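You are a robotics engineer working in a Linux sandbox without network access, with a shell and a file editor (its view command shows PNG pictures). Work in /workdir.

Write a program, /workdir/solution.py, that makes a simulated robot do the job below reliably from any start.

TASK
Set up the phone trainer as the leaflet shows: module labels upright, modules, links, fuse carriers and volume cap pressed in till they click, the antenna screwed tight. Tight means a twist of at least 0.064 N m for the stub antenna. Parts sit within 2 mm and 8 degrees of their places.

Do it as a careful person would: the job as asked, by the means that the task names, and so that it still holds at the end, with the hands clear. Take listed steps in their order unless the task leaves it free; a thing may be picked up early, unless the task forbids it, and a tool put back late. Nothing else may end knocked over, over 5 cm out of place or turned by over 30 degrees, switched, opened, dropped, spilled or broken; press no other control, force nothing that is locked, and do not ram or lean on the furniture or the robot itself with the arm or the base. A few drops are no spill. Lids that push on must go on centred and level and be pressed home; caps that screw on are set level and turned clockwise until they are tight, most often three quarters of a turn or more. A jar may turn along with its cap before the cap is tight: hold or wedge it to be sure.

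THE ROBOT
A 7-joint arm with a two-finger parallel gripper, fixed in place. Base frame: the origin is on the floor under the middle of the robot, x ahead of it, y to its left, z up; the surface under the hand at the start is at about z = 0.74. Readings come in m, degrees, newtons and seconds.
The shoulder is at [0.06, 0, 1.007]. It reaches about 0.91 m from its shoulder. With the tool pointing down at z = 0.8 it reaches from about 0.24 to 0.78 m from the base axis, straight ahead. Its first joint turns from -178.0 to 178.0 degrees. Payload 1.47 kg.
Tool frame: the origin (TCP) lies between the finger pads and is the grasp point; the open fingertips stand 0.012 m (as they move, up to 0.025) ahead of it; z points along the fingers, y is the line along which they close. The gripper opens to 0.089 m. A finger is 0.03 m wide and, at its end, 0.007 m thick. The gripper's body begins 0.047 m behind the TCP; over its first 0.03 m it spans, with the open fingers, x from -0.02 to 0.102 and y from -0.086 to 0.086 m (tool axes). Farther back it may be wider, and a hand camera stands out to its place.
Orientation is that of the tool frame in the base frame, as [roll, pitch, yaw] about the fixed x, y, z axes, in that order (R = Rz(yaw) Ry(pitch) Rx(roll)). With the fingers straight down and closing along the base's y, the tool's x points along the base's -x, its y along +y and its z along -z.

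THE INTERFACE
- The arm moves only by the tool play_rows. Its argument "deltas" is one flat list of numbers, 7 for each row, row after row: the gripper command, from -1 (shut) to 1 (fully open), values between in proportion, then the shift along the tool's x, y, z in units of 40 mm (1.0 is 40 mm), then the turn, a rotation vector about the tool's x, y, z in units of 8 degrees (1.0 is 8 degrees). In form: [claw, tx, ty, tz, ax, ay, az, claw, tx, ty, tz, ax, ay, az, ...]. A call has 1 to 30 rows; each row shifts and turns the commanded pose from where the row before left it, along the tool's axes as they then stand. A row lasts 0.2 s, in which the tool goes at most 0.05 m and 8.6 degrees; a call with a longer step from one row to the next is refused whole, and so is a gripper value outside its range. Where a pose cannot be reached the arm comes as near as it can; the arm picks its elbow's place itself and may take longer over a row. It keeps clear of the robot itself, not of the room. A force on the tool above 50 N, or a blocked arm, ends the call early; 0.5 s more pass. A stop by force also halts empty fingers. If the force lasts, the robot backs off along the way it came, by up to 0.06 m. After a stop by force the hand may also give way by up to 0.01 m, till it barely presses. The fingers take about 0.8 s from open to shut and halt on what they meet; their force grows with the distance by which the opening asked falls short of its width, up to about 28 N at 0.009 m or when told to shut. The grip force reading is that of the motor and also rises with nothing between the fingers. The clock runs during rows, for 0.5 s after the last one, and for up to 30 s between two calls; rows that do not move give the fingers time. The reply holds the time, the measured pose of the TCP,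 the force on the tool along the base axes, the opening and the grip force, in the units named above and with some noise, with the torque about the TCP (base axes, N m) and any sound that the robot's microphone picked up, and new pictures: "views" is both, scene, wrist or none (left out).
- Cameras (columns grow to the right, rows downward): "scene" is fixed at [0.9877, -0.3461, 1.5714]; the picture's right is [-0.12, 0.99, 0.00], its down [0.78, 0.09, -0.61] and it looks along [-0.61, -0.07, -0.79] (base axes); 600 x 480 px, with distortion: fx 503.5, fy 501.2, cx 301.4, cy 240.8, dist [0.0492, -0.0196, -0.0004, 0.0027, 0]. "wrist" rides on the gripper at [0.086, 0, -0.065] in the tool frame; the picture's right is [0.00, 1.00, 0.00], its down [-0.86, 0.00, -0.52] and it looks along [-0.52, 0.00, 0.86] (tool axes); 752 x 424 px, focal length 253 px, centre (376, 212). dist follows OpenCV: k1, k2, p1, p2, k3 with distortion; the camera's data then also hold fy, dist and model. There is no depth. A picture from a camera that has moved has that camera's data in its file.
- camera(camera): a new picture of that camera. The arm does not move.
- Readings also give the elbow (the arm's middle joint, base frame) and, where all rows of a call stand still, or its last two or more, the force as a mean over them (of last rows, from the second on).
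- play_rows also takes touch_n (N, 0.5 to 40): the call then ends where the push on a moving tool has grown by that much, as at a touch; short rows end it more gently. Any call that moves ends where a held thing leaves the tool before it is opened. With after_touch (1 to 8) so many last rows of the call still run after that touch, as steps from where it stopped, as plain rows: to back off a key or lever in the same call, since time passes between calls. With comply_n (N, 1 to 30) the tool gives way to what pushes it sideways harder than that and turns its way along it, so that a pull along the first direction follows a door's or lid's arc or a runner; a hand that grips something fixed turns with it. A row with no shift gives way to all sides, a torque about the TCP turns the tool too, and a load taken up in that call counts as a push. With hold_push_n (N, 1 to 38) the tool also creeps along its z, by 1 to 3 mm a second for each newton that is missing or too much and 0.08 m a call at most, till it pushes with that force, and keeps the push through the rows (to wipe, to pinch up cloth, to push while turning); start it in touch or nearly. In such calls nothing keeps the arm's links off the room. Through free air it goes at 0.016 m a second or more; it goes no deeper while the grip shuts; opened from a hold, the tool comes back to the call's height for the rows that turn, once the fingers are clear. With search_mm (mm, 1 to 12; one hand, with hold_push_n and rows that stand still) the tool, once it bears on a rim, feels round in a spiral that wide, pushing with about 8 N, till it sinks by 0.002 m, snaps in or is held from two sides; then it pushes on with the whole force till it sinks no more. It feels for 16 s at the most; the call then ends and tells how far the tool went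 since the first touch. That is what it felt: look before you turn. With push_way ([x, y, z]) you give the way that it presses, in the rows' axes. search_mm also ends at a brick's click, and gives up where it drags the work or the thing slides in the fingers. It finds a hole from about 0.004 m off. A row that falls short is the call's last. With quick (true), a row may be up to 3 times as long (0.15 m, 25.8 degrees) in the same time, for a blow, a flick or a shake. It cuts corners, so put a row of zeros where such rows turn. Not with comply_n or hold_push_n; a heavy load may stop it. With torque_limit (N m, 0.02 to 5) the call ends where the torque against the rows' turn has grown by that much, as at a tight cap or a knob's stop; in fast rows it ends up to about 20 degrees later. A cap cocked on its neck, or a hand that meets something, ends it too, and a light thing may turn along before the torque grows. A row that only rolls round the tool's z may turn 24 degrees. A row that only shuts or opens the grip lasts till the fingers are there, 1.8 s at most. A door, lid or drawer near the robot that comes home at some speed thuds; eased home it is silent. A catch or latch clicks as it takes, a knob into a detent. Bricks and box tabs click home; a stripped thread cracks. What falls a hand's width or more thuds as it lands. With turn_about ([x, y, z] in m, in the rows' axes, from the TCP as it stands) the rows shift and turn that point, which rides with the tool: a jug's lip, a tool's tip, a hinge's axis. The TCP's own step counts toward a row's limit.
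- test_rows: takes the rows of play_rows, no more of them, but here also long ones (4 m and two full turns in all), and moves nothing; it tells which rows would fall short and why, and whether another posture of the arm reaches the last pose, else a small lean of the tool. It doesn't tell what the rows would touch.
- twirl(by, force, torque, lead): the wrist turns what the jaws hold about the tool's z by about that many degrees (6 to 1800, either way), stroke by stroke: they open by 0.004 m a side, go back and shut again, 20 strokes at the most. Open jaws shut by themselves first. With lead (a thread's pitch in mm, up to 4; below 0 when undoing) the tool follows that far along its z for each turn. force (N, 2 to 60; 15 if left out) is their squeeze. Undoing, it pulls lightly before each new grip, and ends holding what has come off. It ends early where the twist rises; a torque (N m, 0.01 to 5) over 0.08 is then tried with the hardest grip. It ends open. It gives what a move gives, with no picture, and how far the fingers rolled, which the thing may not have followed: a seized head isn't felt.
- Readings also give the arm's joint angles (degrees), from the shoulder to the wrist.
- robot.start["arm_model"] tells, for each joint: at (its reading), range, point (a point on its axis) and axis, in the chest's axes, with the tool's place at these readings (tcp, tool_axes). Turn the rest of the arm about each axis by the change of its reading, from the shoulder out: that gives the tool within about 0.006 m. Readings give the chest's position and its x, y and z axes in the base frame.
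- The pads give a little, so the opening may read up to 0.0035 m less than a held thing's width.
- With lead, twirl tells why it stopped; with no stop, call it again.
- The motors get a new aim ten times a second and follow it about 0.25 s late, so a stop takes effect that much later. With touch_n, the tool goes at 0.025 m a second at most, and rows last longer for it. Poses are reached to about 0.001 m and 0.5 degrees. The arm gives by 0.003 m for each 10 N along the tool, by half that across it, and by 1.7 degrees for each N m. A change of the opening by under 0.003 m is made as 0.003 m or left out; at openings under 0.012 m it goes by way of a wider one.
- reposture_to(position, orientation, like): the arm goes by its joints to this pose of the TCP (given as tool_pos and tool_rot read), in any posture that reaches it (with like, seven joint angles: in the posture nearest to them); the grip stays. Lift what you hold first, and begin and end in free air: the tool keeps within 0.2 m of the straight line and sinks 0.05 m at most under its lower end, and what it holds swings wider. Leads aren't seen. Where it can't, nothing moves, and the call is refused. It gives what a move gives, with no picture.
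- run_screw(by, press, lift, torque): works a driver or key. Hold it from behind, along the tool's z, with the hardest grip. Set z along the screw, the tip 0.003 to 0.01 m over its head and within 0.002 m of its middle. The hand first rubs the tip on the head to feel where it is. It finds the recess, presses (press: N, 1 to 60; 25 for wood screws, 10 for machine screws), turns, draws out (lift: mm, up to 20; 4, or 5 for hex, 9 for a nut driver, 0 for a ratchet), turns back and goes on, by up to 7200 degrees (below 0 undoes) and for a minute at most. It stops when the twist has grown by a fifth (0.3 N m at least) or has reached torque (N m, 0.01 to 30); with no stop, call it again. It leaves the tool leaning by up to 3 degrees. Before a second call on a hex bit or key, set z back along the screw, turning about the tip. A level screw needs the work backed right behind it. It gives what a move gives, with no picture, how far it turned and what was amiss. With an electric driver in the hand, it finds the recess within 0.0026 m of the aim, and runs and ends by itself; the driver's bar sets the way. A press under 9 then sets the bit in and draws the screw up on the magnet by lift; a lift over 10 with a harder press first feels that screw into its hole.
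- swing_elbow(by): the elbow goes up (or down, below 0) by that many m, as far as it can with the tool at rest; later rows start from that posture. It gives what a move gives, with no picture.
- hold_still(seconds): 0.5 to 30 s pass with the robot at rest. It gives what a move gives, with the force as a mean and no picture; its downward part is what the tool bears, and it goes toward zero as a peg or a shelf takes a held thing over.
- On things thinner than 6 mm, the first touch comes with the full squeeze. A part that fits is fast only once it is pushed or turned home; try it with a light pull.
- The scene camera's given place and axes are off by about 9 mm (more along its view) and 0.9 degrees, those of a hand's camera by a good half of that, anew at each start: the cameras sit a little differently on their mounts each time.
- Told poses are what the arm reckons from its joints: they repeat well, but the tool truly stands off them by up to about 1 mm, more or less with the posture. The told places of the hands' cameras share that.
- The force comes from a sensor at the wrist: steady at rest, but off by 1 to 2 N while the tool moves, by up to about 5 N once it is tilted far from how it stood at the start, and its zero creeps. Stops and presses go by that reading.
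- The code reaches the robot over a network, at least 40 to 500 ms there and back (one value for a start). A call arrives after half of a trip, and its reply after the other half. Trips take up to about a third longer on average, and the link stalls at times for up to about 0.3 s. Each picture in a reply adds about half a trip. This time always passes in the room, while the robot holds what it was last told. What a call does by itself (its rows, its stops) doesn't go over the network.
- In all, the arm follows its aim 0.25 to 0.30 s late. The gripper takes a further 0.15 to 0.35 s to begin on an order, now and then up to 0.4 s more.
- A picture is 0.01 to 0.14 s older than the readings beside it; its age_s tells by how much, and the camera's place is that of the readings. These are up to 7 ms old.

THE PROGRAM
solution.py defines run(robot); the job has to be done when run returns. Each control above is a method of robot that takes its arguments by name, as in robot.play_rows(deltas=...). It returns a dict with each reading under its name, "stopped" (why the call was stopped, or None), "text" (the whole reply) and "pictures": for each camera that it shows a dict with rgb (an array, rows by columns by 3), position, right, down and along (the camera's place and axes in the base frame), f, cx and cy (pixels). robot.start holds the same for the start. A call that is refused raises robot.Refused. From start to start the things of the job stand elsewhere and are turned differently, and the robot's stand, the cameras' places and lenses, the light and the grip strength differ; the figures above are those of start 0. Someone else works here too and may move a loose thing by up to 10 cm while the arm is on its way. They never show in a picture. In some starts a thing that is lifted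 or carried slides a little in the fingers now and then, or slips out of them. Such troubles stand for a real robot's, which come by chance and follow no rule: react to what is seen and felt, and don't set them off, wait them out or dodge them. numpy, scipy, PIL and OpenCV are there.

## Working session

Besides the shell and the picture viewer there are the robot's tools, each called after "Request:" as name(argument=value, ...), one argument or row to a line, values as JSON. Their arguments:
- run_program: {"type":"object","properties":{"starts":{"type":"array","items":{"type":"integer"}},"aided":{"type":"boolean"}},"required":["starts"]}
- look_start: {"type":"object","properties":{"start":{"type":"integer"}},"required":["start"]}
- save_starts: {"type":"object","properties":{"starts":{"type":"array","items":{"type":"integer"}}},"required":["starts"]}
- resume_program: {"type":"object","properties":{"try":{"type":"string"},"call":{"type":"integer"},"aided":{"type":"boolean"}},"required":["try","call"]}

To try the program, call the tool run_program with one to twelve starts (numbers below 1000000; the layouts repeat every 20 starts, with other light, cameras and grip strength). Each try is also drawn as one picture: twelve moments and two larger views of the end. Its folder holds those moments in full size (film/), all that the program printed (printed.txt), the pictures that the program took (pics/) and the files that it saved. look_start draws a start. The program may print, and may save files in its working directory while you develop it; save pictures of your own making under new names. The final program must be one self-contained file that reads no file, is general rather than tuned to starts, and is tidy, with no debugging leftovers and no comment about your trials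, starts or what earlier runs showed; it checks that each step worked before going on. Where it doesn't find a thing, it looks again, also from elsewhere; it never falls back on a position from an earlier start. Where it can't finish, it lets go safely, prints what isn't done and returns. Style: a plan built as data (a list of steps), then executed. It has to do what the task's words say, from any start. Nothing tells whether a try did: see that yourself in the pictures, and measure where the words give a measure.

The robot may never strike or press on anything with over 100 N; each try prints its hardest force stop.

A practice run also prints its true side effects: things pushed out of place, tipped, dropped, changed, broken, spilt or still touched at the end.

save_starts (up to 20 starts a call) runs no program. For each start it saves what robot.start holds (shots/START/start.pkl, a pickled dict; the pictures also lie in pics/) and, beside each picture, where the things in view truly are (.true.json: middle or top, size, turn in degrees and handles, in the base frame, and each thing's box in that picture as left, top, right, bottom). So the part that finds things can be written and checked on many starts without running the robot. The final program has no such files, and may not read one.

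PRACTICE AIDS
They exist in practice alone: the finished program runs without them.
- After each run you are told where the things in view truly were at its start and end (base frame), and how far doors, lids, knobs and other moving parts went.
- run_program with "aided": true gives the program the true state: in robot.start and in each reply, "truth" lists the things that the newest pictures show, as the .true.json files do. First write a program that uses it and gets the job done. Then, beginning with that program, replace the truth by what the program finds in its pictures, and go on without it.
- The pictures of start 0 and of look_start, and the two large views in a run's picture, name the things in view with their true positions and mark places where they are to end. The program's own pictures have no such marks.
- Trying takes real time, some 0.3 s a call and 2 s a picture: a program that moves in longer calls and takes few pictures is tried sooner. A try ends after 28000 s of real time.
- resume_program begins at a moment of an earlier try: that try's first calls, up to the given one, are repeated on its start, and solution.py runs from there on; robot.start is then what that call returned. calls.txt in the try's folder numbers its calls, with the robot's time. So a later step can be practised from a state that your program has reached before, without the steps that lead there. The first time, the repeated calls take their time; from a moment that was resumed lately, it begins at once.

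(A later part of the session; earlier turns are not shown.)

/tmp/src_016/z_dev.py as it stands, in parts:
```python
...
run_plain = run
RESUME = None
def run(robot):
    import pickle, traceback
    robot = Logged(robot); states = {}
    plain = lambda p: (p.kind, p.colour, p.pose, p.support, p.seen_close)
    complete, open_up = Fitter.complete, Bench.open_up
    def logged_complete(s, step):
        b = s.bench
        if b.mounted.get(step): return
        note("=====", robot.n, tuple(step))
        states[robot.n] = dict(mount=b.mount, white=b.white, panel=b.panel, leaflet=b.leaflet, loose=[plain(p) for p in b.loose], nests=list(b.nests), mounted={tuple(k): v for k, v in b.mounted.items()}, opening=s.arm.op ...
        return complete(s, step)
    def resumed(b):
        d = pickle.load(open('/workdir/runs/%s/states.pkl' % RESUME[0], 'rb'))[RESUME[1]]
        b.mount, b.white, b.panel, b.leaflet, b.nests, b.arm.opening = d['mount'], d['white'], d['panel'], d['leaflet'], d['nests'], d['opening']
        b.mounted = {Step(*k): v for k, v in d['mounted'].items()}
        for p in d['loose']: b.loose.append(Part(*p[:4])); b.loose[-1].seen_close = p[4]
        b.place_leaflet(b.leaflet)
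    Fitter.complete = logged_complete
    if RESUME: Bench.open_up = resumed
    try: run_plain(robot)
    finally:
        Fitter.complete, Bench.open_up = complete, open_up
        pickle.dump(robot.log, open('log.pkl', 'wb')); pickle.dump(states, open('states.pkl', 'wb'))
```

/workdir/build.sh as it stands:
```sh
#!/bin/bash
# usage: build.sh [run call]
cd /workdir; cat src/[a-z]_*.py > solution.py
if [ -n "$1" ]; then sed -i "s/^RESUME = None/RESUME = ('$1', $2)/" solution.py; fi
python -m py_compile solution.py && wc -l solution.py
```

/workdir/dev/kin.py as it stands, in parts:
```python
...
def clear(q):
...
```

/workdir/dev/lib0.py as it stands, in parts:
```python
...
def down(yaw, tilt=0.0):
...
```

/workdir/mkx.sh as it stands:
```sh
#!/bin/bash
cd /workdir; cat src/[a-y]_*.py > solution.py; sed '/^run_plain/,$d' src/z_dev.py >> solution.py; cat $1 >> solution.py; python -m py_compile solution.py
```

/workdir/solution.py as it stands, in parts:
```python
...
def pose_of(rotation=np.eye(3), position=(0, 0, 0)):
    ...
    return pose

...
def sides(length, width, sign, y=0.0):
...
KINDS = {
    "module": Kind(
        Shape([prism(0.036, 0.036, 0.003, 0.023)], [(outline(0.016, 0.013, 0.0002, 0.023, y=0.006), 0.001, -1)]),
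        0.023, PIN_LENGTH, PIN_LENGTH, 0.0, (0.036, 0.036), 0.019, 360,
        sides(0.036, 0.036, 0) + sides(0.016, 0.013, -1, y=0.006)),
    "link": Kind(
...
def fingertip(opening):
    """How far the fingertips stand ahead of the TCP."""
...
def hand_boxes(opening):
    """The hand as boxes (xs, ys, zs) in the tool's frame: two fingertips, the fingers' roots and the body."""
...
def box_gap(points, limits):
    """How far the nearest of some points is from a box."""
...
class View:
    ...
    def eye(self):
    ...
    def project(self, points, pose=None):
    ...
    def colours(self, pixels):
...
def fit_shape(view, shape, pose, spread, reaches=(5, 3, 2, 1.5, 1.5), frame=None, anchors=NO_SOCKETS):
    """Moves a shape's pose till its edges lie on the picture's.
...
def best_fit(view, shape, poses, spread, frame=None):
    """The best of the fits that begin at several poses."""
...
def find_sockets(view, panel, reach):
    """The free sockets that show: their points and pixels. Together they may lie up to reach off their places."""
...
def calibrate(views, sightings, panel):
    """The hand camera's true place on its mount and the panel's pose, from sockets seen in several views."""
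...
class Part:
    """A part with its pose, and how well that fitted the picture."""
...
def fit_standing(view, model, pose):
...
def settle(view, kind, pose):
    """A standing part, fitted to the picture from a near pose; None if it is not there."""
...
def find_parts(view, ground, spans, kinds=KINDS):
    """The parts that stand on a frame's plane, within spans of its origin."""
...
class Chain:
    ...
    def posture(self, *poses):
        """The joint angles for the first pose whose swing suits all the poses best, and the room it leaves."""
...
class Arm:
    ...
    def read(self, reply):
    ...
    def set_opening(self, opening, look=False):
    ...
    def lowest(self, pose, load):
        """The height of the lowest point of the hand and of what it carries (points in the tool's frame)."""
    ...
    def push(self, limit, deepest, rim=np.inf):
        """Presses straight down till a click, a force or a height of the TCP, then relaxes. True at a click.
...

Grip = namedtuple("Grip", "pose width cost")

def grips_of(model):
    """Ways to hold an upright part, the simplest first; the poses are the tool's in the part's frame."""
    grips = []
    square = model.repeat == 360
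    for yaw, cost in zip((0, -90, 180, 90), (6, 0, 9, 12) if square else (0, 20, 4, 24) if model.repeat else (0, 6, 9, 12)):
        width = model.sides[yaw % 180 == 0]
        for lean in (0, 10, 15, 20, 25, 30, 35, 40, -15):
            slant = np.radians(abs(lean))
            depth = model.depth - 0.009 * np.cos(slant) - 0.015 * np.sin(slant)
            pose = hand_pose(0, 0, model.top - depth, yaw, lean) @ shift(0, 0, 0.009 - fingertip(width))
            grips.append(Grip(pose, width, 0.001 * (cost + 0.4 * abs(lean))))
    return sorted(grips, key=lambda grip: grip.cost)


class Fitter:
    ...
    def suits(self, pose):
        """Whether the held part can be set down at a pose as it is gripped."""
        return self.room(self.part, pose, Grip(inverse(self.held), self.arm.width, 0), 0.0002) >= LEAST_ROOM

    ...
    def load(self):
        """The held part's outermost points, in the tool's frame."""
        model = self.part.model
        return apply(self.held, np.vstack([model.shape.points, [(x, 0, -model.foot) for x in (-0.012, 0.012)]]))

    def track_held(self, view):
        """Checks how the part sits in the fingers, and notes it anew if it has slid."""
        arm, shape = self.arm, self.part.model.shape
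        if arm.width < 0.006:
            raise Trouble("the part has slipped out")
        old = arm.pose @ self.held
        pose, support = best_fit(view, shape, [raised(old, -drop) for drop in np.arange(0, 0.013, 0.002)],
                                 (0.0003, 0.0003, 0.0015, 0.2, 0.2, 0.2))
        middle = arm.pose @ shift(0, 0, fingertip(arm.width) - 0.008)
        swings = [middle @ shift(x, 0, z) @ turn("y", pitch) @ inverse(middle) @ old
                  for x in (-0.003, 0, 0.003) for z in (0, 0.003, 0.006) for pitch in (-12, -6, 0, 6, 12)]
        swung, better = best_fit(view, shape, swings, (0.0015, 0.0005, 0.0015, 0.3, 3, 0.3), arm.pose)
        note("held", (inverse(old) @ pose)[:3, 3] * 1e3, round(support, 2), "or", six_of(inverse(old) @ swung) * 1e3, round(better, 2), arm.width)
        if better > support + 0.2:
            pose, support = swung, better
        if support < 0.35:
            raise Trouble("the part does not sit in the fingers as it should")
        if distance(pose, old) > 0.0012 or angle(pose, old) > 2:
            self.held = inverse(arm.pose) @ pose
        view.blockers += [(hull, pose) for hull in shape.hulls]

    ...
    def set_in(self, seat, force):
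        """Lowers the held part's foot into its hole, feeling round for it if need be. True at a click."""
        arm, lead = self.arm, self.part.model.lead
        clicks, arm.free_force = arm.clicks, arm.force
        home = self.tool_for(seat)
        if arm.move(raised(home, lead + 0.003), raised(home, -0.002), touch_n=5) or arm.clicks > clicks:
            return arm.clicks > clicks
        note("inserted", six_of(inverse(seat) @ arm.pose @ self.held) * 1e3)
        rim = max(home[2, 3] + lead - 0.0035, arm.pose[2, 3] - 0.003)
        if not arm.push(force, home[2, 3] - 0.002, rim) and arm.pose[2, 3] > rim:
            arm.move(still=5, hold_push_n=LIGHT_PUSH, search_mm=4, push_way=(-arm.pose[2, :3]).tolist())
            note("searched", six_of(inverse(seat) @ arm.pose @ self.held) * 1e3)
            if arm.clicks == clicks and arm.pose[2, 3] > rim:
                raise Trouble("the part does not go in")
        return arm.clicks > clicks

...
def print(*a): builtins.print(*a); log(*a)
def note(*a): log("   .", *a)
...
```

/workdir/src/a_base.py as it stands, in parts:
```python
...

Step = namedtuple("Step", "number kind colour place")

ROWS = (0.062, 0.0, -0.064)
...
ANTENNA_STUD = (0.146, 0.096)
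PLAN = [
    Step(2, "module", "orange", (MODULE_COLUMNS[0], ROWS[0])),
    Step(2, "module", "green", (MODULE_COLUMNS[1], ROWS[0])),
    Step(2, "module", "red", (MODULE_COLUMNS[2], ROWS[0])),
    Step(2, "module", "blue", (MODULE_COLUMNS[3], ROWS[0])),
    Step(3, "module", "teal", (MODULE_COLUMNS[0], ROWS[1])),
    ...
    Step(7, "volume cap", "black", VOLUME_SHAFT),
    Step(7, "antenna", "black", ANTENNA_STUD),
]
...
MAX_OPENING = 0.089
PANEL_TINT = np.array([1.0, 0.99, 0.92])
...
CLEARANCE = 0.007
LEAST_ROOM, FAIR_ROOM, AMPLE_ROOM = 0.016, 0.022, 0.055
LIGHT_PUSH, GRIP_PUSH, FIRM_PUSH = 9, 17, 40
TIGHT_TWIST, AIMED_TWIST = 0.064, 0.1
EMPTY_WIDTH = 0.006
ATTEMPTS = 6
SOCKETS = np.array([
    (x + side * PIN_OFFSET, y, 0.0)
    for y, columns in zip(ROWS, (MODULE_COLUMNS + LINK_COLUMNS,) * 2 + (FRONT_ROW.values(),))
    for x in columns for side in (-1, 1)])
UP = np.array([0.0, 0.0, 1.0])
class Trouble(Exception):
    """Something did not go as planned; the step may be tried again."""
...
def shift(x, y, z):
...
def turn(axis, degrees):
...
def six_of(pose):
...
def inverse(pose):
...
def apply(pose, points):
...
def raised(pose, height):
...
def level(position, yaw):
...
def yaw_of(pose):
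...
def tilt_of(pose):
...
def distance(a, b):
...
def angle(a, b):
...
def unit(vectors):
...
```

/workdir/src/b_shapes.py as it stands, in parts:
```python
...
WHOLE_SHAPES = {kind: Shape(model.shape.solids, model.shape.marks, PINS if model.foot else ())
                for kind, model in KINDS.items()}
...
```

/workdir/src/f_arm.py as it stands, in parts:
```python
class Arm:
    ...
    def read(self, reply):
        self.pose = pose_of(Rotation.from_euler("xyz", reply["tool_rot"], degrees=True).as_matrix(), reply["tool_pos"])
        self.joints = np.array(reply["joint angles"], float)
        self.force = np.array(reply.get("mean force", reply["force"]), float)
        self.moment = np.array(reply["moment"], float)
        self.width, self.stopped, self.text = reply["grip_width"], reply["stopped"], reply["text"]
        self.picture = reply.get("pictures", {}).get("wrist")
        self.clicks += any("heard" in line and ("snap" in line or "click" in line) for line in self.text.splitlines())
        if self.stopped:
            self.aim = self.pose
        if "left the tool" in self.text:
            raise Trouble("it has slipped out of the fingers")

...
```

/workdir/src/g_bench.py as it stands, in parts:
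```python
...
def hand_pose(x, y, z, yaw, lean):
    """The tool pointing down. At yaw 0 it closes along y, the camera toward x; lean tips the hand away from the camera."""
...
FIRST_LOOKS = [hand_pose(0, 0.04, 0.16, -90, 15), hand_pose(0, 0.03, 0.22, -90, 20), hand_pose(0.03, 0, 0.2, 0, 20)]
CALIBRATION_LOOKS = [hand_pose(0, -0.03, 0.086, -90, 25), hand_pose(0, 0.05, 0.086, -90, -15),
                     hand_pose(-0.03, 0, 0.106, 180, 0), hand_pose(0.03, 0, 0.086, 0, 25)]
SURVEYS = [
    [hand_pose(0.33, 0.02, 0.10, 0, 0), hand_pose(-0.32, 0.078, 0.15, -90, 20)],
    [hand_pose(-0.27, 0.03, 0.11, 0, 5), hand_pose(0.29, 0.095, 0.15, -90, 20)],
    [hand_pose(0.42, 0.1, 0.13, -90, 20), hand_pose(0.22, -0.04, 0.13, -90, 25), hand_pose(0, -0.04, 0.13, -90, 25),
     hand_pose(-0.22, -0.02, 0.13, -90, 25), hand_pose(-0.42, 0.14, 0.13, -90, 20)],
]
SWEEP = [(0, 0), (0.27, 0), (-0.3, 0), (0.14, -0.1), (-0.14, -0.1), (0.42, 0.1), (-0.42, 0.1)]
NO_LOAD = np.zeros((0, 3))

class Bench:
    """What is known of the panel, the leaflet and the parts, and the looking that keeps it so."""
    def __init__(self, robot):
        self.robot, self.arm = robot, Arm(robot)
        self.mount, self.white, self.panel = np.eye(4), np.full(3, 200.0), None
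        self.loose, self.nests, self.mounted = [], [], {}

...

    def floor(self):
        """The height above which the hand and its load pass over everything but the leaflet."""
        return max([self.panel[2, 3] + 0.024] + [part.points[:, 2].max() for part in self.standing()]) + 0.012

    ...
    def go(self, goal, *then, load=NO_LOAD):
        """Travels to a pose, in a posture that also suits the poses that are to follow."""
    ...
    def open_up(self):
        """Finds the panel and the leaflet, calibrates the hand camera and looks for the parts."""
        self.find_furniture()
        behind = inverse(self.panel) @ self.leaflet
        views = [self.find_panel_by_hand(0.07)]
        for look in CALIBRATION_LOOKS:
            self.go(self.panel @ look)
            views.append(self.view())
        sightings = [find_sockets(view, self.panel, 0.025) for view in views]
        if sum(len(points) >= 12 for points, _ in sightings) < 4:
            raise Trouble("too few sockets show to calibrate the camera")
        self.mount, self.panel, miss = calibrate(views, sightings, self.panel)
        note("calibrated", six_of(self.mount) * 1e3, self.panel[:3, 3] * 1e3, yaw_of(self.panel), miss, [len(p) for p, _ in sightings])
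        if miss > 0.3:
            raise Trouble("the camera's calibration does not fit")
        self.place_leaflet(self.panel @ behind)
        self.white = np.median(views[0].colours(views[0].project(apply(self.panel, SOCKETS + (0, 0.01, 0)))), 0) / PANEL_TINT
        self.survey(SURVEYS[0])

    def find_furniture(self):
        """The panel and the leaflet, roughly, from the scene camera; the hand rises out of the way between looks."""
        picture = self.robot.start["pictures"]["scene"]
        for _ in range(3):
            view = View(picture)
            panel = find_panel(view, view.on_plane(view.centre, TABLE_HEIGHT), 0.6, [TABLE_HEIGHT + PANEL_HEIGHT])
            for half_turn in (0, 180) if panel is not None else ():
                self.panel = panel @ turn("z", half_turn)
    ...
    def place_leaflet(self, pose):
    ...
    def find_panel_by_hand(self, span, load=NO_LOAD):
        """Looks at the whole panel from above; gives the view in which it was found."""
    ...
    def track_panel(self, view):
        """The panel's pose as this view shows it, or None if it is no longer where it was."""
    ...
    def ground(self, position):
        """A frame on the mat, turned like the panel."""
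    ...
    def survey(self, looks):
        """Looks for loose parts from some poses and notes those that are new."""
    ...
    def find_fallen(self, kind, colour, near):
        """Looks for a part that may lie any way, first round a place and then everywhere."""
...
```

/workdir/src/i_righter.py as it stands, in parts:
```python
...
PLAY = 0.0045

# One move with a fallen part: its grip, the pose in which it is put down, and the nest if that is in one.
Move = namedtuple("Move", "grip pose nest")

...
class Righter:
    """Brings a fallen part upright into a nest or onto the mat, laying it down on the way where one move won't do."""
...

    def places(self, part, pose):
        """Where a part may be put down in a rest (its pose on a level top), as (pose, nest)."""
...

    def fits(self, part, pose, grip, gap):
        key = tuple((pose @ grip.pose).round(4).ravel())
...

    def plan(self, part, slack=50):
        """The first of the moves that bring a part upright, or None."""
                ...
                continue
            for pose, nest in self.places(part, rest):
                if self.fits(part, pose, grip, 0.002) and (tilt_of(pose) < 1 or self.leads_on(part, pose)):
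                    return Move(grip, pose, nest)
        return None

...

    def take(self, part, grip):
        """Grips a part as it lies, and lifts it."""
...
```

```bash
cd /workdir && cp -r src /tmp/src_mid && python - <<'EOF'
import re
def sub(f, a, b, n=1):
    s = open(f).read(); assert s.count(a) >= 1, (f, a); open(f, 'w').write(s.replace(a, b) if n == 0 else s.replace(a, b, n))

sub('src/a_base.py', '''Step = namedtuple("Step", "number kind colour place")
''', '''# number: the leaflet's; place: on the panel's face; finish: how the part is made fast.
Step = namedtuple("Step", "number kind colour place finish", defaults=["press"])
''')
sub('src/a_base.py', 'Step(7, "antenna", "black", ANTENNA_STUD),', 'Step(7, "antenna", "black", ANTENNA_STUD, "screw"),')

sub('src/g_bench.py', '''    def floor(self):''', '''    def add_loose(self, part):
        """Notes a part that stands upright again, in a nest or on the mat."""
        self.loose.append(part)
        self.nests = [(kind, nest) for kind, nest in self.nests if distance(nest, part.pose) > 0.01]

    def free_spots(self):
        """Frames on the mat at which nothing stands."""
        obstacles = self.obstacles()
        spots = apply(self.panel, np.c_[FREE_SPOTS, np.zeros(len(FREE_SPOTS))])
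        return [self.ground(spot) for spot in spots if np.linalg.norm((obstacles - spot)[:, :2], axis=1).min() > 0.035]

    def stands_for(self, kind):
        """The free poses in which a kind of part can stand upright, the nearest to the panel first."""
        model = KINDS[kind]
        if not model.foot:
            return [spot @ turn("z", yaw) for spot in self.free_spots() for yaw in range(0, 360, 45)]
        nests = [nest for other, nest in self.nests if KINDS[other].sides[1] >= model.sides[1]]
        nests.sort(key=lambda nest: distance(nest, self.panel))
        return [nest @ turn("z", half) for nest in nests for half in (0, 180)]

    def floor(self):''')
sub('src/g_bench.py', 'NO_LOAD = np.zeros((0, 3))', 'FREE_SPOTS = [(0.41, 0.07), (0.41, 0.0), (-0.21, 0.0), (-0.21, 0.08)]\nNO_LOAD = np.zeros((0, 3))')
sub('src/g_bench.py', '''        behind = inverse(self.panel) @ self.leaflet
        views = [self.find_panel_by_hand(0.07)]
        for look in CALIBRATION_LOOKS:
            self.go(self.panel @ look)
            views.append(self.view())
        sightings = [find_sockets(view, self.panel, 0.025) for view in views]
        if sum(len(points) >= 12 for points, _ in sightings) < 4:
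            raise Trouble("too few sockets show to calibrate the camera")
        self.mount, self.panel, miss = calibrate(views, sightings, self.panel)
        note("calibrated", six_of(self.mount) * 1e3, self.panel[:3, 3] * 1e3, yaw_of(self.panel), miss, [len(p) for p, _ in sightings])
        if miss > 0.3:
            raise Trouble("the camera's calibration does not fit")
        self.place_leaflet(self.panel @ behind)
        self.white = np.median(views[0].colours(views[0].project(apply(self.panel, SOCKETS + (0, 0.01, 0)))), 0) / PANEL_TINT
        self.survey(SURVEYS[0])
''', '''        behind = inverse(self.panel) @ self.leaflet
        if not any(self.calibrate_camera(span) for span in (0.07, 0.14, 0.14)):
            raise Trouble("the hand camera cannot be calibrated")
        self.place_leaflet(self.panel @ behind)
        self.survey(SURVEYS[0])

    def calibrate_camera(self, span):
        """Measures the panel, the hand camera's mount and the colour of white together. True if they fit."""
        views = [self.find_panel_by_hand(span)]
        for look in CALIBRATION_LOOKS:
            self.go(self.panel @ look)
            views.append(self.view())
        sightings = [find_sockets(view, self.panel, 0.025) for view in views]
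        if sum(len(points) >= 12 for points, _ in sightings) < 4:
            return False
        mount, panel, miss = calibrate(views, sightings, self.panel)
        note("calibrated", six_of(mount) * 1e3, panel[:3, 3] * 1e3, yaw_of(panel), miss, [len(p) for p, _ in sightings])
        if miss > 0.3:
            return False
        face = views[0].colours(views[0].project(apply(panel, SOCKETS + (0, 0.01, 0))))
        self.mount, self.panel, self.white = mount, panel, np.median(face, 0) / PANEL_TINT
        return True
''')
sub('src/g_bench.py', "self.mount, self.white, self.panel = np.eye(4), np.full(3, 200.0), None", "self.mount, self.white, self.panel, self.leaflet = np.eye(4), np.full(3, 200.0), None, None")
EOF
cat > src/h_hand.py <<'EOF'
# ---------------------------------------------------------------- holding a part

# pose: the tool's in the part's frame; width: the part's between the fingers.
Grip = namedtuple("Grip", "pose width cost")


class Hand:
    """Grips a part, keeps track of it in the fingers, carries it and sets it down.

    held is the part's pose in the tool's frame, gape the opening with which it
    was taken, and astray the point near which a part lies in an unknown pose.
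    """

    def __init__(self, bench):
        self.bench, self.arm = bench, bench.arm
        self.part, self.held, self.gape, self.astray = None, None, MAX_OPENING, None

    def room(self, part, tool, opening, gap=0.002):
        """How freely the arm takes a pose at a part; below 0 the hand would come within gap of something else."""
        points = apply(inverse(tool), self.bench.obstacles(but=part))
        if min(box_gap(points, limits) for limits in hand_boxes(opening)) < gap:
            return -1.0
        return self.arm.chain.posture(tool, raised(tool, 0.06))[1]

    def suits(self, pose):
        """Whether the held part can be set down at a pose as it is gripped."""
        return self.room(None, self.tool_for(pose), self.gape, 0.0002) >= LEAST_ROOM

    def tool_for(self, pose):
        return pose @ inverse(self.held)

    def load(self):
        """The held part's outermost points, in the tool's frame."""
        return NO_LOAD if self.part is None else apply(self.held, WHOLE_SHAPES[self.part.kind].points)

    def hover(self, tool, margin=0.003):
        """Brings the hand over a pose, with all of it and its load above everything that stands."""
        height = self.bench.floor() + margin - self.arm.lowest(tool, self.load())
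        self.bench.go(raised(tool, height), tool, load=self.load())

    def rise(self):
        """Goes straight up till the hand and its load are above everything that stands."""
        arm = self.arm
        height = max(self.bench.floor() + 0.003 - arm.lowest(arm.pose, self.load()), 0.015)
        arm.move(raised(arm.pose, 0.014), raised(arm.pose, height), step=0.02)

    def close_on(self, part, grip):
        """Shuts the fingers on a part that lies between them, and measures how it sits there."""
        arm, bench = self.arm, self.bench
        bench.loose = [other for other in bench.loose if other is not part]
        self.part, self.held, self.gape = part, inverse(arm.pose) @ part.pose, arm.opening
        arm.set_opening(0.0, look=True)
        if not -0.004 < arm.width - grip.width < 0.003:
            self.release(astray=True)
            raise Trouble("the fingers did not close on it")
        spread = (0.0007, 0.0007, 0.0001, 0.5, 0.5, 1)
        pose, _ = fit_shape([bench.view()], part.model.shape, part.pose, spread, (3, 2, 1.5), np.eye(4))
        note("gripped", six_of(inverse(part.pose) @ pose) * 1e3, (inverse(bench.panel) @ pose)[:3, 3] * 1e3, (inverse(arm.pose) @ pose)[:3, 3] * 1e3)
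        self.held, self.astray = inverse(arm.pose) @ pose, None

    def release(self, astray=False):
        """Opens the fingers as wide as they were before the grip."""
        if astray:
            self.astray = apply(self.arm.pose @ self.held, self.part.model.top / 2 * UP)
        self.part, self.held = None, None
        self.arm.set_opening(self.gape)

    def track_held(self, view):
        """Checks how the part sits in the fingers, and notes it anew if it has slid."""
        arm, shape = self.arm, self.part.model.shape
        if arm.width < EMPTY_WIDTH:
            raise Trouble("it has slipped out of the fingers")
        old = arm.pose @ self.held
        pose, support = best_fit(view, shape, [raised(old, -drop) for drop in np.arange(0, 0.013, 0.002)],
                                 (0.0003, 0.0003, 0.0015, 0.2, 0.2, 0.2))
        middle = arm.pose @ shift(0, 0, fingertip(arm.width) - 0.008)
        swings = [middle @ shift(x, 0, z) @ turn("y", pitch) @ inverse(middle) @ old
                  for x in (-0.003, 0, 0.003) for z in (0, 0.003, 0.006) for pitch in (-12, -6, 0, 6, 12)]
        swung, better = best_fit(view, shape, swings, (0.0015, 0.0005, 0.0015, 0.3, 3, 0.3), arm.pose)
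        note("held", (inverse(old) @ pose)[:3, 3] * 1e3, round(support, 2), "or", six_of(inverse(old) @ swung) * 1e3, round(better, 2), arm.width)
        if better > support + 0.15:
            pose, support = swung, better
        if support < 0.35:
            raise Trouble("it does not sit in the fingers as it should")
        if distance(pose, old) > 0.0012 or angle(pose, old) > 2:
            self.held = inverse(arm.pose) @ pose
        view.blockers += [(hull, pose) for hull in shape.hulls]

    def approach(self, seat):
        """Lowers the held part till its foot is just over its hole, and takes a picture there."""
        if not self.arm.move(self.tool_for(raised(seat, self.part.model.lead + 0.007)), still=2, look=True, touch_n=6):
            raise Trouble("it met something on the way down")

    def set_in(self, seat, force):
        """Lowers the held part's foot into its hole, feeling round for it if need be. True at a click."""
        arm, lead = self.arm, self.part.model.lead
        clicks, arm.free_force = arm.clicks, arm.force
        home = self.tool_for(seat)
        if arm.move(raised(home, lead + 0.003), raised(home, -0.002), touch_n=5) or arm.clicks > clicks:
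            return arm.clicks > clicks
        note("inserted", six_of(inverse(seat) @ arm.pose @ self.held) * 1e3)
        rim = max(home[2, 3] + lead - 0.0035, arm.pose[2, 3] - 0.003)
        if not arm.push(force, home[2, 3] - 0.002, rim) and arm.pose[2, 3] > rim:
            arm.move(still=5, hold_push_n=LIGHT_PUSH, search_mm=4, push_way=(-arm.pose[2, :3]).tolist())
            note("searched", six_of(inverse(seat) @ arm.pose @ self.held) * 1e3)
            if arm.clicks == clicks and arm.pose[2, 3] > rim:
                raise Trouble("it does not go in")
        return arm.clicks > clicks

    def park(self, stand):
        """Stands the held part in an empty nest or on the mat."""
        arm, bench, part = self.arm, self.bench, self.part
        self.hover(self.tool_for(stand))
        self.track_held(bench.view())
        self.approach(stand)
        self.track_held(bench.view())
        self.set_in(stand, LIGHT_PUSH)
        note("parked", (inverse(stand) @ arm.pose @ self.held)[:3, 3] * 1e3)
        if distance(arm.pose @ self.held, stand) > 0.005:
            raise Trouble("it does not go down on its stand")
        bench.add_loose(Part(part.kind, part.colour, stand))
        self.release()
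        self.rise()

    def lay(self, tool):
        """Lowers the hand to a pose, or till something touches the mat, and lets go there."""
        self.hover(tool)
        self.arm.move(raised(tool, 0.02), still=2, touch_n=6)
        self.arm.move(raised(tool, -0.001), touch_n=3)
        note("laid", (inverse(tool) @ self.arm.pose)[:3, 3] * 1e3)
        self.release(astray=True)
        self.rise()

    def put_aside(self):
        """Lays the held part on a free spot, however it sits in the fingers."""
        for spot, yaw in itertools.product(self.bench.free_spots(), (-90, 0, 180, 90)):
            tool = spot @ hand_pose(0, 0, fingertip(self.arm.width) + 0.002, yaw, 0)
            if self.room(None, tool, self.gape) >= FAIR_ROOM:
                return self.lay(tool)
        raise Trouble("there is no free spot to put it down")


EOF
python - <<'EOF'
s = open('/workdir/src/i_righter.py').read()
s = s[:s.index('    def take(self')] + '''    def move(self, part):
        """Grips a part as it lies, and puts it down upright or a step nearer to that."""
        hand, arm, self.known = self.hand, self.arm, {}
        move = self.plan(part)
        if move is None:
            raise Trouble("it lies where the hand cannot take it")
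        tool = part.pose @ move.grip.pose
        note("righting", tilt_of(part.pose), "lean", 180 - tilt_of(tool), 180 - tilt_of(move.pose @ move.grip.pose), "to", tilt_of(move.pose), move.grip.width)
        near = shift(*0.03 * unit(UP - tool[:3, 1] * tool[2, 1])) @ tool
        hand.hover(near, 0.04)
        arm.set_opening(move.grip.width + 2 * PLAY)
        if not arm.move(near, tool, still=1, touch_n=5):
            raise Trouble("the fingers met something on the way down")
        hand.close_on(part, move.grip)
        hand.rise()
        if tilt_of(move.pose) < 1 and part.model.foot:
            hand.park(move.pose)
        else:
            hand.lay(move.pose @ move.grip.pose)


'''
a = s.index('    def places(self'); b = s.index('    def fits(self')
s = s[:a] + '''    def places(self, part, rest):
        """The poses in which a part may be put down in a rest (its pose on a level top)."""
        if tilt_of(rest) < 1 and part.model.foot:
            return self.bench.stands_for(part.kind)
        return [spot @ turn("z", yaw) @ rest for spot in self.bench.free_spots() for yaw in range(0, 360, 45)]

''' + s[b:]
s = s.replace("for pose, nest in self.places(part, rest):", "for pose in self.places(part, rest):").replace("return Move(grip, pose, nest)", "return Move(grip, pose)")
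s = s.replace('''# One move with a fallen part: its grip, the pose in which it is put down, and the nest if that is in one.
Move = namedtuple("Move", "grip pose nest")''', '''# One move with a fallen part: its grip, and the pose in which it is put down.
Move = namedtuple("Move", "grip pose")''')
open('/workdir/src/i_righter.py', 'w').write(s)
EOF
cat > src/j_fitter.py <<'EOF'
# ---------------------------------------------------------------- the steps

def grips_of(model):
    """Ways to hold an upright part, the simplest first."""
    grips = []
    costs = {360: (6, 0, 9, 12), 180: (0, 20, 4, 24), 0: (0, 6, 9, 12)}[model.repeat]
    for yaw, cost in zip((0, -90, 180, 90), costs):
        width = model.sides[yaw % 180 == 0]
        for lean in (0,) if model is KINDS["antenna"] else (0, 10, 15, 20, 25, 30, 35, 40, -15):
            slant = np.radians(abs(lean))
            depth = model.depth - 0.009 * np.cos(slant) - 0.015 * np.sin(slant)
            pose = hand_pose(0, 0, model.top - depth, yaw, lean) @ shift(0, 0, 0.009 - fingertip(width))
            grips.append(Grip(pose, width, 0.001 * (cost + 0.4 * abs(lean))))
    return sorted(grips, key=lambda grip: grip.cost)


class Fitter:
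    """Takes the plan's steps, one part after the other."""

    def __init__(self, bench):
        self.bench, self.arm, self.hand = bench, bench.arm, Hand(bench)
        self.righter = Righter(self.hand)

    def complete(self, step):
        """Takes a step, and takes it up again where it went wrong."""
        failed_with = None
        for attempt in range(ATTEMPTS):
            try:
                if attempt:
                    self.recover(start_over=self.hand.part is failed_with)
                    failed_with = self.hand.part
                return self.do(step)
            except Trouble as trouble:
                print(f"{step.colour} {step.kind}: {trouble}")
        raise Trouble(f"the {step.colour} {step.kind} could not be fitted")

    def do(self, step):
        if self.hand.astray is not None and self.hand.part is None:
            self.retrieve(step)
        if step not in self.bench.mounted:
            self.fetch(step)
            self.insert(step)
        if not self.bench.mounted[step]:
            {"press": self.press, "screw": self.screw}[step.finish](step)

    def recover(self, start_over):
        """Finds out whether the fingers still hold their part, and rises clear; to start over, it is laid aside."""
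        arm, hand = self.arm, self.hand
        arm.move(still=3)
        note("recover", arm.width, start_over)
        if hand.part is not None and arm.width < EMPTY_WIDTH:
            hand.release(astray=True)
        hand.rise()
        if hand.part is not None and start_over:
            hand.put_aside()

    def retrieve(self, step):
        """Finds the step's part where it has fallen or was laid down, and stands it up."""
        bench, hand = self.bench, self.hand
        for _ in range(ATTEMPTS):
            part = bench.find_fallen(step.kind, step.colour, hand.astray)
            hand.astray, seat, upright = part.middle, bench.seat(step), tilt_of(part.pose) < 12
            part.pose = self.aligned(part, part.pose) if upright else part.pose
            off = (inverse(seat) @ part.pose)[:3, 3]
            if angle(seat, part.pose) < 12 and np.hypot(*off[:2]) < 0.003 and off[2] < part.model.lead - 0.0015:
                bench.mounted[step], hand.astray = False, None
            elif upright and abs(part.points[:, 2].min() - bench.ground(part.middle)[2, 3]) < 0.003:
                bench.add_loose(part)
                hand.astray = None
            else:
                self.righter.move(part)
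            if hand.astray is None:
                return
        raise Trouble("it will not stand up")

    def fetch(self, step):
        """Gets a step's part into a grip that suits its place, if need be by setting it down and taking it anew."""
        hand, target = self.hand, self.bench.seat(step)
        for _ in range(3):
            if hand.part is None:
                self.pick(*self.choose(step))
            if hand.suits(target) and (step.finish != "screw" or self.held_on_axis()):
                return
            stand = next(filter(hand.suits, self.stands_toward(hand.part, target)), None)
            if stand is None:
                raise Trouble("there is no stand from which to take it anew")
            hand.park(stand)
        raise Trouble("no grip suits its place")

    def held_on_axis(self):
        """Whether the held part stands along the tool's axis, so that the wrist can spin it."""
        held = self.hand.held
        return np.hypot(*held[:2, 3]) < 0.003 and tilt_of(held) > 175

    def choose(self, step):
        """A loose part for a step, and a grip for it; the hand looks further afield till it has one."""
        bench, target = self.bench, self.bench.seat(step)
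        for looks in [[]] + SURVEYS:
            bench.survey(looks)
            parts = [part for part in bench.loose if (part.kind, part.colour) == (step.kind, step.colour)]
            for part in sorted(parts, key=lambda part: (part.trust < 0.6, distance(part.pose, bench.panel))):
                places = itertools.chain([target], self.stands_toward(part, target))
                grip = next(filter(None, (self.plan_grip(part, place) for place in places)), None)
                if grip:
                    return part, grip
        self.hand.astray = bench.panel[:3, 3]
        raise Trouble("none stands within reach")

    def aligned(self, part, pose):
        """Of the poses in which an upright part looks the same, the one turned most like the panel."""
        off = (yaw_of(self.bench.panel) - yaw_of(pose) + 180) % 360 - 180
        repeat = part.model.repeat
        return pose @ turn("z", 0 if repeat == 360 else repeat * round(off / repeat) if repeat else off)

    def plan_grip(self, part, target):
        """The best grip that suits both where a part stands and its target, or None."""
        part.pose = self.aligned(part, part.pose)
        best, best_merit = None, -np.inf
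        for grip in grips_of(part.model):
            if AMPLE_ROOM - grip.cost <= best_merit:
                break
            opening = grip.width + 2 * CLEARANCE
            room = self.hand.room(part, part.pose @ grip.pose, opening)
            if room >= FAIR_ROOM:
                room = min(room, self.hand.room(part, target @ grip.pose, opening), AMPLE_ROOM)
            if room >= FAIR_ROOM and room - grip.cost > best_merit:
                best, best_merit = grip, room - grip.cost
        return best

    def stands_toward(self, part, target):
        """The free stands from which a part can be taken anew for its target."""
        return (stand for stand in self.bench.stands_for(part.kind)
                if self.plan_grip(Part(part.kind, part.colour, stand), target))

    def sight(self, part):
        """Measures a standing part anew; False if it is gone or is not as it seemed."""
        view = self.bench.view(but=part)
        found = find_parts(view, self.bench.ground(part.pose[:3, 3]), (0.012, 0.012), [part.kind])
        found.append(settle(view, part.kind, part.pose))
        found = [seen for seen in found if seen and seen.plausible]
        note("sight", *(f"{p.colour} {p.kind} {(inverse(part.pose) @ p.pose)[:3, 3] * 1e3} {p.support:.2f}" for p in found))
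        if not found:
            self.bench.loose.remove(part)
            return False
        seen = max(found, key=lambda seen: seen.support)
        pose = self.aligned(seen, seen.pose)
        same = (seen.kind, seen.colour) == (part.kind, part.colour) and angle(pose, part.pose) < 15
        part.kind, part.colour, part.pose, part.seen_close = seen.kind, seen.colour, pose, True
        return same

    def pick(self, part, grip):
        """Grips a standing part and lifts it out of its nest."""
        bench, arm, hand = self.bench, self.arm, self.hand
        hand.hover(part.pose @ grip.pose)
        arm.set_opening(grip.width + 2 * CLEARANCE, look=True)
        if not self.sight(part):
            raise Trouble("it does not stand as it was seen")
        tool = level(part.pose[:3, 3], yaw_of(part.pose)) @ grip.pose
        if not arm.move(raised(tool, 0.025), tool, still=1, look=True, touch_n=6):
            raise Trouble("the fingers met something on the way down")
        pose, support = fit_standing(bench.view(but=part), part.model, part.pose)
        note("around", ((inverse(part.pose) @ pose)[:3, 3] * 1e3, support), (inverse(tool) @ arm.pose)[:3, 3] * 1e3)
        if support < 0.4 or distance(pose, part.pose) > 0.003:
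            raise Trouble("it is not between the fingers")
        part.pose = pose
        hand.close_on(part, grip)
        if part.model.foot:
            bench.nests.append((part.kind, level(pose[:3, 3], yaw_of(pose))))
        hand.rise()

    def aim_at(self, step):
        """Looks at the held part and the panel; gives the part's seat as seen from here."""
        view = self.bench.view()
        self.hand.track_held(view)
        panel = self.bench.track_panel(view)
        if panel is None:
            self.bench.find_panel_by_hand(0.14, self.hand.load())
            raise Trouble("the panel has been moved")
        return self.bench.seat(step, panel)

    def insert(self, step):
        """Sets the held part onto its place and pushes it as far as the grip allows."""
        bench, hand = self.bench, self.hand
        hand.hover(hand.tool_for(bench.seat(step)))
        hand.approach(self.aim_at(step))
        seat = self.aim_at(step)
        if step.finish == "screw":
            return self.set_on_thread(step, seat)
        bench.mounted[step] = hand.set_in(seat, GRIP_PUSH)
        note("home", step.kind, bench.mounted[step], six_of(inverse(seat) @ self.arm.pose @ hand.held) * 1e3)
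        hand.release()
        hand.rise()

    def set_on_thread(self, step, seat):
        """Lowers the held part over its stud, till it meets the thread."""
        arm, home, lead = self.arm, self.hand.tool_for(seat), KINDS[step.kind].lead
        if not self.held_on_axis():
            raise Trouble("it has slid off the tool's axis")
        start = home[2, 3] + lead + 0.0015
        arm.move(raised(home, lead + 0.003), home, touch_n=4)
        note("inserted", six_of(inverse(seat) @ arm.pose @ self.hand.held) * 1e3)
        if arm.pose[2, 3] > start:
            arm.move(still=5, hold_push_n=4, search_mm=4)
        if arm.pose[2, 3] > start:
            raise Trouble("it does not go over its stud")
        self.bench.mounted[step] = False

    def reach_over(self, step, tip):
        """Brings the hand over a step's place; gives the pose in which its shut fingers end at a height over the seat."""
        chain, seat = self.arm.chain, self.bench.seat(step)
        tools = [seat @ hand_pose(0, 0, tip + fingertip(0), yaw, 0) for yaw in (0, 90, 180, 270)]
        tool = max(tools, key=lambda tool: min(chain.posture(tool)[1], AMPLE_ROOM) - 0.0002 * angle(tool, self.arm.pose))
        self.bench.go(raised(tool, 0.03), tool)
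        return tool

    def press(self, step):
        """Pushes a part that stands on its place home with the fingertips, till it clicks or bears on the panel."""
        arm, tool = self.arm, self.reach_over(step, KINDS[step.kind].top)
        clicks, arm.opening = arm.clicks, 0.0
        arm.move(raised(tool, 0.018), still=4)
        arm.free_force = arm.force
        arm.move(raised(tool, -0.002), touch_n=4)
        clicked = arm.clicks > clicks or arm.push(FIRM_PUSH, tool[2, 3] - 0.003)
        note("pressed", clicked, (inverse(tool) @ arm.pose)[:3, 3] * 1e3)
        self.bench.mounted[step] = clicked or abs(arm.pose[2, 3] - tool[2, 3]) < 0.0008
        self.hand.rise()
        if not self.bench.mounted[step]:
            raise Trouble("it did not click")

    def screw(self, step):
        """Turns a part down its thread, and checks that it then resists a tight twist."""
        arm, model = self.arm, KINDS[step.kind]
        if self.hand.part is None:
            tool = self.reach_over(step, model.top + model.lead / 2 - model.depth)
            arm.set_opening(model.sides[0] + 2 * CLEARANCE)
            if not arm.move(tool, touch_n=5):
                raise Trouble("the fingers met something on the way down")
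        self.hand.part, self.hand.held = None, None
        for _ in range(4):
            arm.read(self.bench.robot.twirl(by=720, force=20, torque=AIMED_TWIST, lead=0.7))
            if "rose to the torque" in arm.text:
                break
        arm.set_opening(0.0)
        arm.move(still=5)
        rest = arm.moment
        for _ in range(6):
            arm.move(arm.aim @ turn("z", 2), still=3, loaded=True)
            note("twist", arm.moment - rest, yaw_of(arm.pose))
            self.bench.mounted[step] = abs(arm.moment - rest)[2] > 1.2 * TIGHT_TWIST
            if self.bench.mounted[step]:
                break
        arm.set_opening(model.sides[0] + 2 * CLEARANCE)
        self.hand.rise()
        if not self.bench.mounted[step]:
            raise Trouble("it is not tight")

    def stand_clear(self):
        """Lays down what the fingers still hold and lifts the hand away from the work."""
        self.recover(start_over=True)
        self.bench.go(self.bench.panel @ FIRST_LOOKS[0])
        note("end", self.bench.view().eye)


def run(robot):
    bench = Bench(robot)
    fitter = Fitter(bench)
    try:
        bench.open_up()
        try:
            for step in PLAN:
                fitter.complete(step)
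        finally:
            fitter.stand_clear()
    except Trouble as trouble:
        print(f"Stopped: {trouble}.")
    for step in PLAN:
        if not bench.mounted.get(step):
            print(f"Not done: the {step.colour} {step.kind} of step {step.number}.")
EOF
./build.sh && python -m pyflakes solution.py 2>/dev/null | head; cat src/i_righter.py | sed -n 1,12p
```

```text
1805 solution.py
# ---------------------------------------------------------------- standing a fallen part up

LEANS = (0, 15, -15, 30, -30, 38, -38, 45, -45, 52, 60)
PLAY = 0.0045

# One move with a fallen part: its grip, and the pose in which it is put down.
Move = namedtuple("Move", "grip pose")


def lying_grips(part, ground):
    """Ways to take a part as it lies, with the hand above a height."""
    model, pose = part.model, part.pose
```

```bash
cd /workdir && python - <<'EOF'
def sub(f, a, b):
    s = open(f).read(); assert s.count(a) == 1, (f, a, s.count(a)); open(f, 'w').write(s.replace(a, b))
J = 'src/j_fitter.py'
sub(J, '''        """Takes a step, and takes it up again where it went wrong."""''', '''        """Takes a step, and takes it up again where it went wrong. True if it is done."""''')
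sub(J, '''                return self.do(step)
            except Trouble as trouble:
                print(f"{step.colour} {step.kind}: {trouble}")
        raise Trouble(f"the {step.colour} {step.kind} could not be fitted")
''', '''                self.do(step)
                return True
            except Trouble as trouble:
                print(f"The {step.colour} {step.kind}: {trouble}.")
        return False
''')
sub(J, '''            hand.astray, seat, upright = part.middle, bench.seat(step), tilt_of(part.pose) < 12
            part.pose = self.aligned(part, part.pose) if upright else part.pose
            off = (inverse(seat) @ part.pose)[:3, 3]
            if angle(seat, part.pose) < 12 and np.hypot(*off[:2]) < 0.003 and off[2] < part.model.lead - 0.0015:
                bench.mounted[step], hand.astray = False, None
            elif upright and abs(part.points[:, 2].min() - bench.ground(part.middle)[2, 3]) < 0.003:
''', '''            hand.astray = part.middle
            off = inverse(bench.seat(step)) @ self.aligned(part, part.pose)
            if angle(off, np.eye(4)) < 12 and np.hypot(*off[:2, 3]) < 0.003 and off[2, 3] < 0.008:
                bench.mounted[step], hand.astray = False, None
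            elif tilt_of(part.pose) < 5 and abs(part.points[:, 2].min() - bench.ground(part.middle)[2, 3]) < 0.003:
''')
s = open(J).read()
a = s.index('    def screw(self, step):'); b = s.index('    def stand_clear')
s = s[:a] + '''    def screw(self, step):
        """Turns a part down its thread till it is tight."""
        arm, hand, model = self.arm, self.hand, KINDS[step.kind]
        if hand.part is None:
            tool = self.reach_over(step, model.top + model.lead / 2 - model.depth)
            hand.gape = model.sides[0] + 2 * CLEARANCE
            arm.set_opening(hand.gape)
            if not arm.move(tool, touch_n=5):
                raise Trouble("the fingers met something on the way down")
        try:
            for _ in range(4):
                arm.read(self.bench.robot.twirl(by=720, force=20, torque=AIMED_TWIST, lead=0.7))
                if "rose to the torque" in arm.text:
                    break
            self.bench.mounted[step] = self.resists(1.2 * TIGHT_TWIST)
        finally:
            hand.release()
        hand.rise()
        if not self.bench.mounted[step]:
            raise Trouble("it is not tight")

    def resists(self, twist):
        """Grips what stands between the fingers and turns it clockwise a little; True once it takes a twist."""
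        arm = self.arm
        arm.set_opening(0.0)
        arm.move(still=5)
        rest = arm.moment
        for _ in range(6):
            arm.move(arm.aim @ turn("z", 2), still=3, loaded=True)
            note("twist", arm.moment - rest, yaw_of(arm.pose))
            if abs(arm.moment - rest)[2] > twist:
                return True
        return False

''' + s[b:]
open(J, 'w').write(s)
sub(J, '''        try:
            for step in PLAN:
                fitter.complete(step)
        finally:
            fitter.stand_clear()
''', '''        for step in PLAN:
            if not fitter.complete(step):
                break
        fitter.stand_clear()
''')
sub('src/h_hand.py', '''        return self.room(None, self.tool_for(pose), self.gape, 0.0002) >= LEAST_ROOM
''', '''        tool = self.tool_for(pose)
        return self.arm.lowest(tool, NO_LOAD) > pose[2, 3] and self.room(None, tool, self.gape, 0.0002) >= LEAST_ROOM
''')
Z = 'src/z_dev.py'
sub(Z, "if b.mounted.get(step): return\n", "if b.mounted.get(step): return True\n")
sub(Z, "        return complete(s, step)\n", '''        if DROPS: arm_drop(s, step)
        ok = complete(s, step)
        if not ok and DROPS:
            print("FAILED", step); s.recover(True); s.hand.astray = None; b.mounted.pop(step, None)
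        return ok or bool(DROPS)
''')
sub(Z, "RESUME = None\n", '''RESUME = None
DROPS = None
PENDING = {}
def arm_drop(f, step):
    k = PLAN.index(step); rng = np.random.default_rng([k, int(f.bench.robot.start['pictures']['wrist']['rgb'].astype(int).sum())])
    PENDING.clear()
    if rng.random() < DROPS[k]: PENDING.update(mode=rng.choice(4, p=(.2, .45, .25, .1)), rng=rng)
def provoke(f, step):
    hand, arm, bench, rng, mode = f.hand, f.arm, f.bench, PENDING['rng'], PENDING.pop('mode')
    tool = hand.tool_for(bench.seat(step)); way = np.zeros(3)
    if mode == 1:
        way = (tool[:3, 3] - arm.pose[:3, 3]) * (1, 1, 0)
        hand.hover(pose_of(tool[:3, :3], tool[:3, 3] - rng.uniform(.1, .9) * way)); way = unit(way) * .08
    if mode >= 2: hand.hover(tool)
    if mode == 3: hand.approach(bench.seat(step))
    arm.opening = arm.width + .012
    arm.move(shift(*(way + np.r_[rng.normal(0, .003, 2), 0])) @ arm.pose, step=rng.uniform(.02, .04), still=3)
    arm.move(raised(arm.pose, .02)); arm.set_opening(0.0)
    note("DROP", mode, apply(inverse(bench.panel), arm.pose[:3, 3]) * 1e3)
    raise Trouble("dropped on purpose")
insert_plain = Fitter.insert
def insert_dev(s, step):
    if 'mode' in PENDING: provoke(s, step)
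    return insert_plain(s, step)
Fitter.insert = insert_dev
''')
EOF
./build.sh && grep -n "hand_boxes\|\.room(" solution.py | head -30
```

```text
1840 solution.py
307:def hand_boxes(opening):
899:                room = min(self.room(joints) for joints in solved)
966:        return apply(pose, np.vstack([corners_of(hand_boxes(self.width)), load]))[:, 2].min()
978:            need = min(0.03, chain.room(legs[0][1]), chain.room(legs[2][1])) - 0.003
979:            if all(self.lowest(chain.forward(joints)[0], load) > floor and chain.room(joints) > need for joints in across):
1252:        if min(box_gap(points, limits) for limits in hand_boxes(opening)) < gap:
1259:        return self.arm.lowest(tool, NO_LOAD) > pose[2, 3] and self.room(None, tool, self.gape, 0.0002) >= LEAST_ROOM
1370:            if self.room(None, tool, self.gape) >= FAIR_ROOM:
1393:        corners, tip = corners_of(hand_boxes(width)), fingertip(width)
1417:            corners = corners_of(hand_boxes(grip.width))
1440:            self.known[key] = self.hand.room(part, pose @ grip.pose, grip.width + 2 * PLAY, gap) >= FAIR_ROOM
1605:            room = self.hand.room(part, part.pose @ grip.pose, opening)
1607:                room = min(room, self.hand.room(part, target @ grip.pose, opening), AMPLE_ROOM)
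```

Request:
run_program(
  starts=[12,13],
)

```text
start 12: the program ran to its end; ended at 1054 s after 559 calls; force stops 0; side effects: none; picture: runs/020_start12/film.png
truly, at the start (base frame, m): phone trainer panel middle [0.414, -0.484, 0.764], turned 45.0 degrees; orange charger module middle [0.214, -0.67, 0.762], turned 45.0 degrees; green battery module middle [0.067, -0.704, 0.762], turned 45.0 degrees; red power module middle [0.226, -0.771, 0.762], turned 45.0 degrees; blue processor module middle [0.158, -0.613, 0.762], turned 45.0 degrees; teal display module middle [0.169, -0.715, 0.762], turned 45.0 degrees; yellow audio module middle [0.271, -0.726, 0.762], turned 45.0 degrees; purple memory module middle [0.112, -0.658, 0.762], turned 45.0 degrees; white radio module middle [0.124, -0.76, 0.762], turned 45.0 degrees; black bridging link middle [0.486, -0.25, 0.761], turned 45.0 degrees; black bridging link middle [0.571, -0.165, 0.761], turned 45.0 degrees; black bridging link middle [0.572, -0.251, 0.761], turned 45.0 degrees; black bridging link middle [0.614, -0.209, 0.761], turned 45.0 degrees; black bridging link middle [0.573, -0.337, 0.761], turned 45.0 degrees; black bridging link middle [0.66, -0.339, 0.761], turned 45.0 degrees; red bridging link middle [0.528, -0.207, 0.761], turned 45.0 degrees
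truly, at the end (base frame, m): phone trainer panel middle [0.414, -0.484, 0.764], turned 45.0 degrees; orange charger module middle [0.281, -0.529, 0.781], turned 45.0 degrees; green battery module middle [0.34, -0.47, 0.781], turned 45.0 degrees; red power module middle [0.399, -0.411, 0.781], turned 45.0 degrees; blue processor module middle [0.459, -0.351, 0.781], turned 45.0 degrees; teal display module middle [0.325, -0.573, 0.781], turned 45.0 degrees; yellow audio module middle [0.384, -0.514, 0.781], turned 45.0 degrees; purple memory module middle [0.443, -0.454, 0.78], turned 45.0 degrees; white radio module middle [0.503, -0.395, 0.781], turned 45.0 degrees; black bridging link middle [0.473, -0.425, 0.78], turned 45.0 degrees; black bridging link middle [0.414, -0.484, 0.78], turned 45.0 degrees; black bridging link middle [0.37, -0.44, 0.78], turned 45.0 degrees; black bridging link middle [0.354, -0.544, 0.78], turned 45.0 degrees; black bridging link middle [0.31, -0.5, 0.78], turned 45.0 degrees; black bridging link middle [0.429, -0.381, 0.78], turned 45.0 degrees; red bridging link middle [0.511, -0.477, 0.78], turned 45.0 degrees

start 13: the program ran to its end; ended at 847 s after 447 calls; force stops 2, the hardest at 50 N; side effects: none; picture: runs/020_start13/film.png
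truly, at the start (base frame, m): phone trainer panel middle [0.414, -0.484, 0.764], turned 45.0 degrees; orange charger module middle [0.214, -0.67, 0.762], turned 45.0 degrees; green battery module middle [0.067, -0.704, 0.762], turned 45.0 degrees; red power module middle [0.226, -0.771, 0.762], turned 45.0 degrees; blue processor module middle [0.158, -0.613, 0.762], turned 45.0 degrees; teal display module middle [0.169, -0.715, 0.762], turned 45.0 degrees; yellow audio module middle [0.271, -0.726, 0.762], turned 45.0 degrees; purple memory module middle [0.112, -0.658, 0.762], turned 45.0 degrees; white radio module middle [0.124, -0.76, 0.762], turned 45.0 degrees; black bridging link middle [0.486, -0.25, 0.761], turned 45.0 degrees; black bridging link middle [0.571, -0.165, 0.761], turned 45.0 degrees; black bridging link middle [0.572, -0.251, 0.761], turned 45.0 degrees; black bridging link middle [0.614, -0.209, 0.761], turned 45.0 degrees; black bridging link middle [0.573, -0.337, 0.761], turned 45.0 degrees; black bridging link middle [0.66, -0.339, 0.761], turned 45.0 degrees; red bridging link middle [0.528, -0.207, 0.761], turned 45.0 degrees
truly, at the end (base frame, m): phone trainer panel middle [0.479, -0.4, 0.764], turned 45.0 degrees; orange charger module middle [0.346, -0.445, 0.781], turned 45.0 degrees; green battery module middle [0.406, -0.385, 0.78], turned 45.0 degrees; red power module middle [0.465, -0.326, 0.781], turned 45.0 degrees; blue processor module middle [0.525, -0.267, 0.781], turned 45.0 degrees; teal display module middle [0.39, -0.489, 0.781], turned 45.0 degrees; yellow audio module middle [0.45, -0.429, 0.781], turned 45.0 degrees; purple memory module middle [0.509, -0.37, 0.781], turned 45.0 degrees; white radio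 module middle [0.569, -0.311, 0.781], turned 45.0 degrees; black bridging link middle [0.436, -0.356, 0.78], turned 45.0 degrees; black bridging link middle [0.637, -0.08, 0.761], turned 44.0 degrees; black bridging link middle [0.657, -0.142, 0.765], turned -135.0 degrees; black bridging link middle [0.698, -0.13, 0.754], turned 49.0 degrees; black bridging link middle [0.376, -0.415, 0.78], turned 45.0 degrees; black bridging link middle [0.726, -0.254, 0.761], turned 45.0 degrees; red bridging link middle [0.594, -0.123, 0.761], turned 43.0 degrees
The black link: it has slipped out of the fingers.
The black link: the fingers met something on the way down.
The black link: a place is out of the arm's reach.
The black link: it does not stand as it was seen.
The black link: it does not stand as it was seen.
The black link: it does not stand as it was seen.
Not done: the black link of step 4.
Not done: the black link of step 4.
Not done: the black link of step 4.
Not done: the black link of step 4.
Not done: the red link of step 5.
Not done: the red link of step 5.
Not done: the grey fuse carrier of step 6.
Not done: the grey fuse carrier of step 6.
Not done: the black volume cap of step 7.
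Not done: the black antenna of step 7.
```

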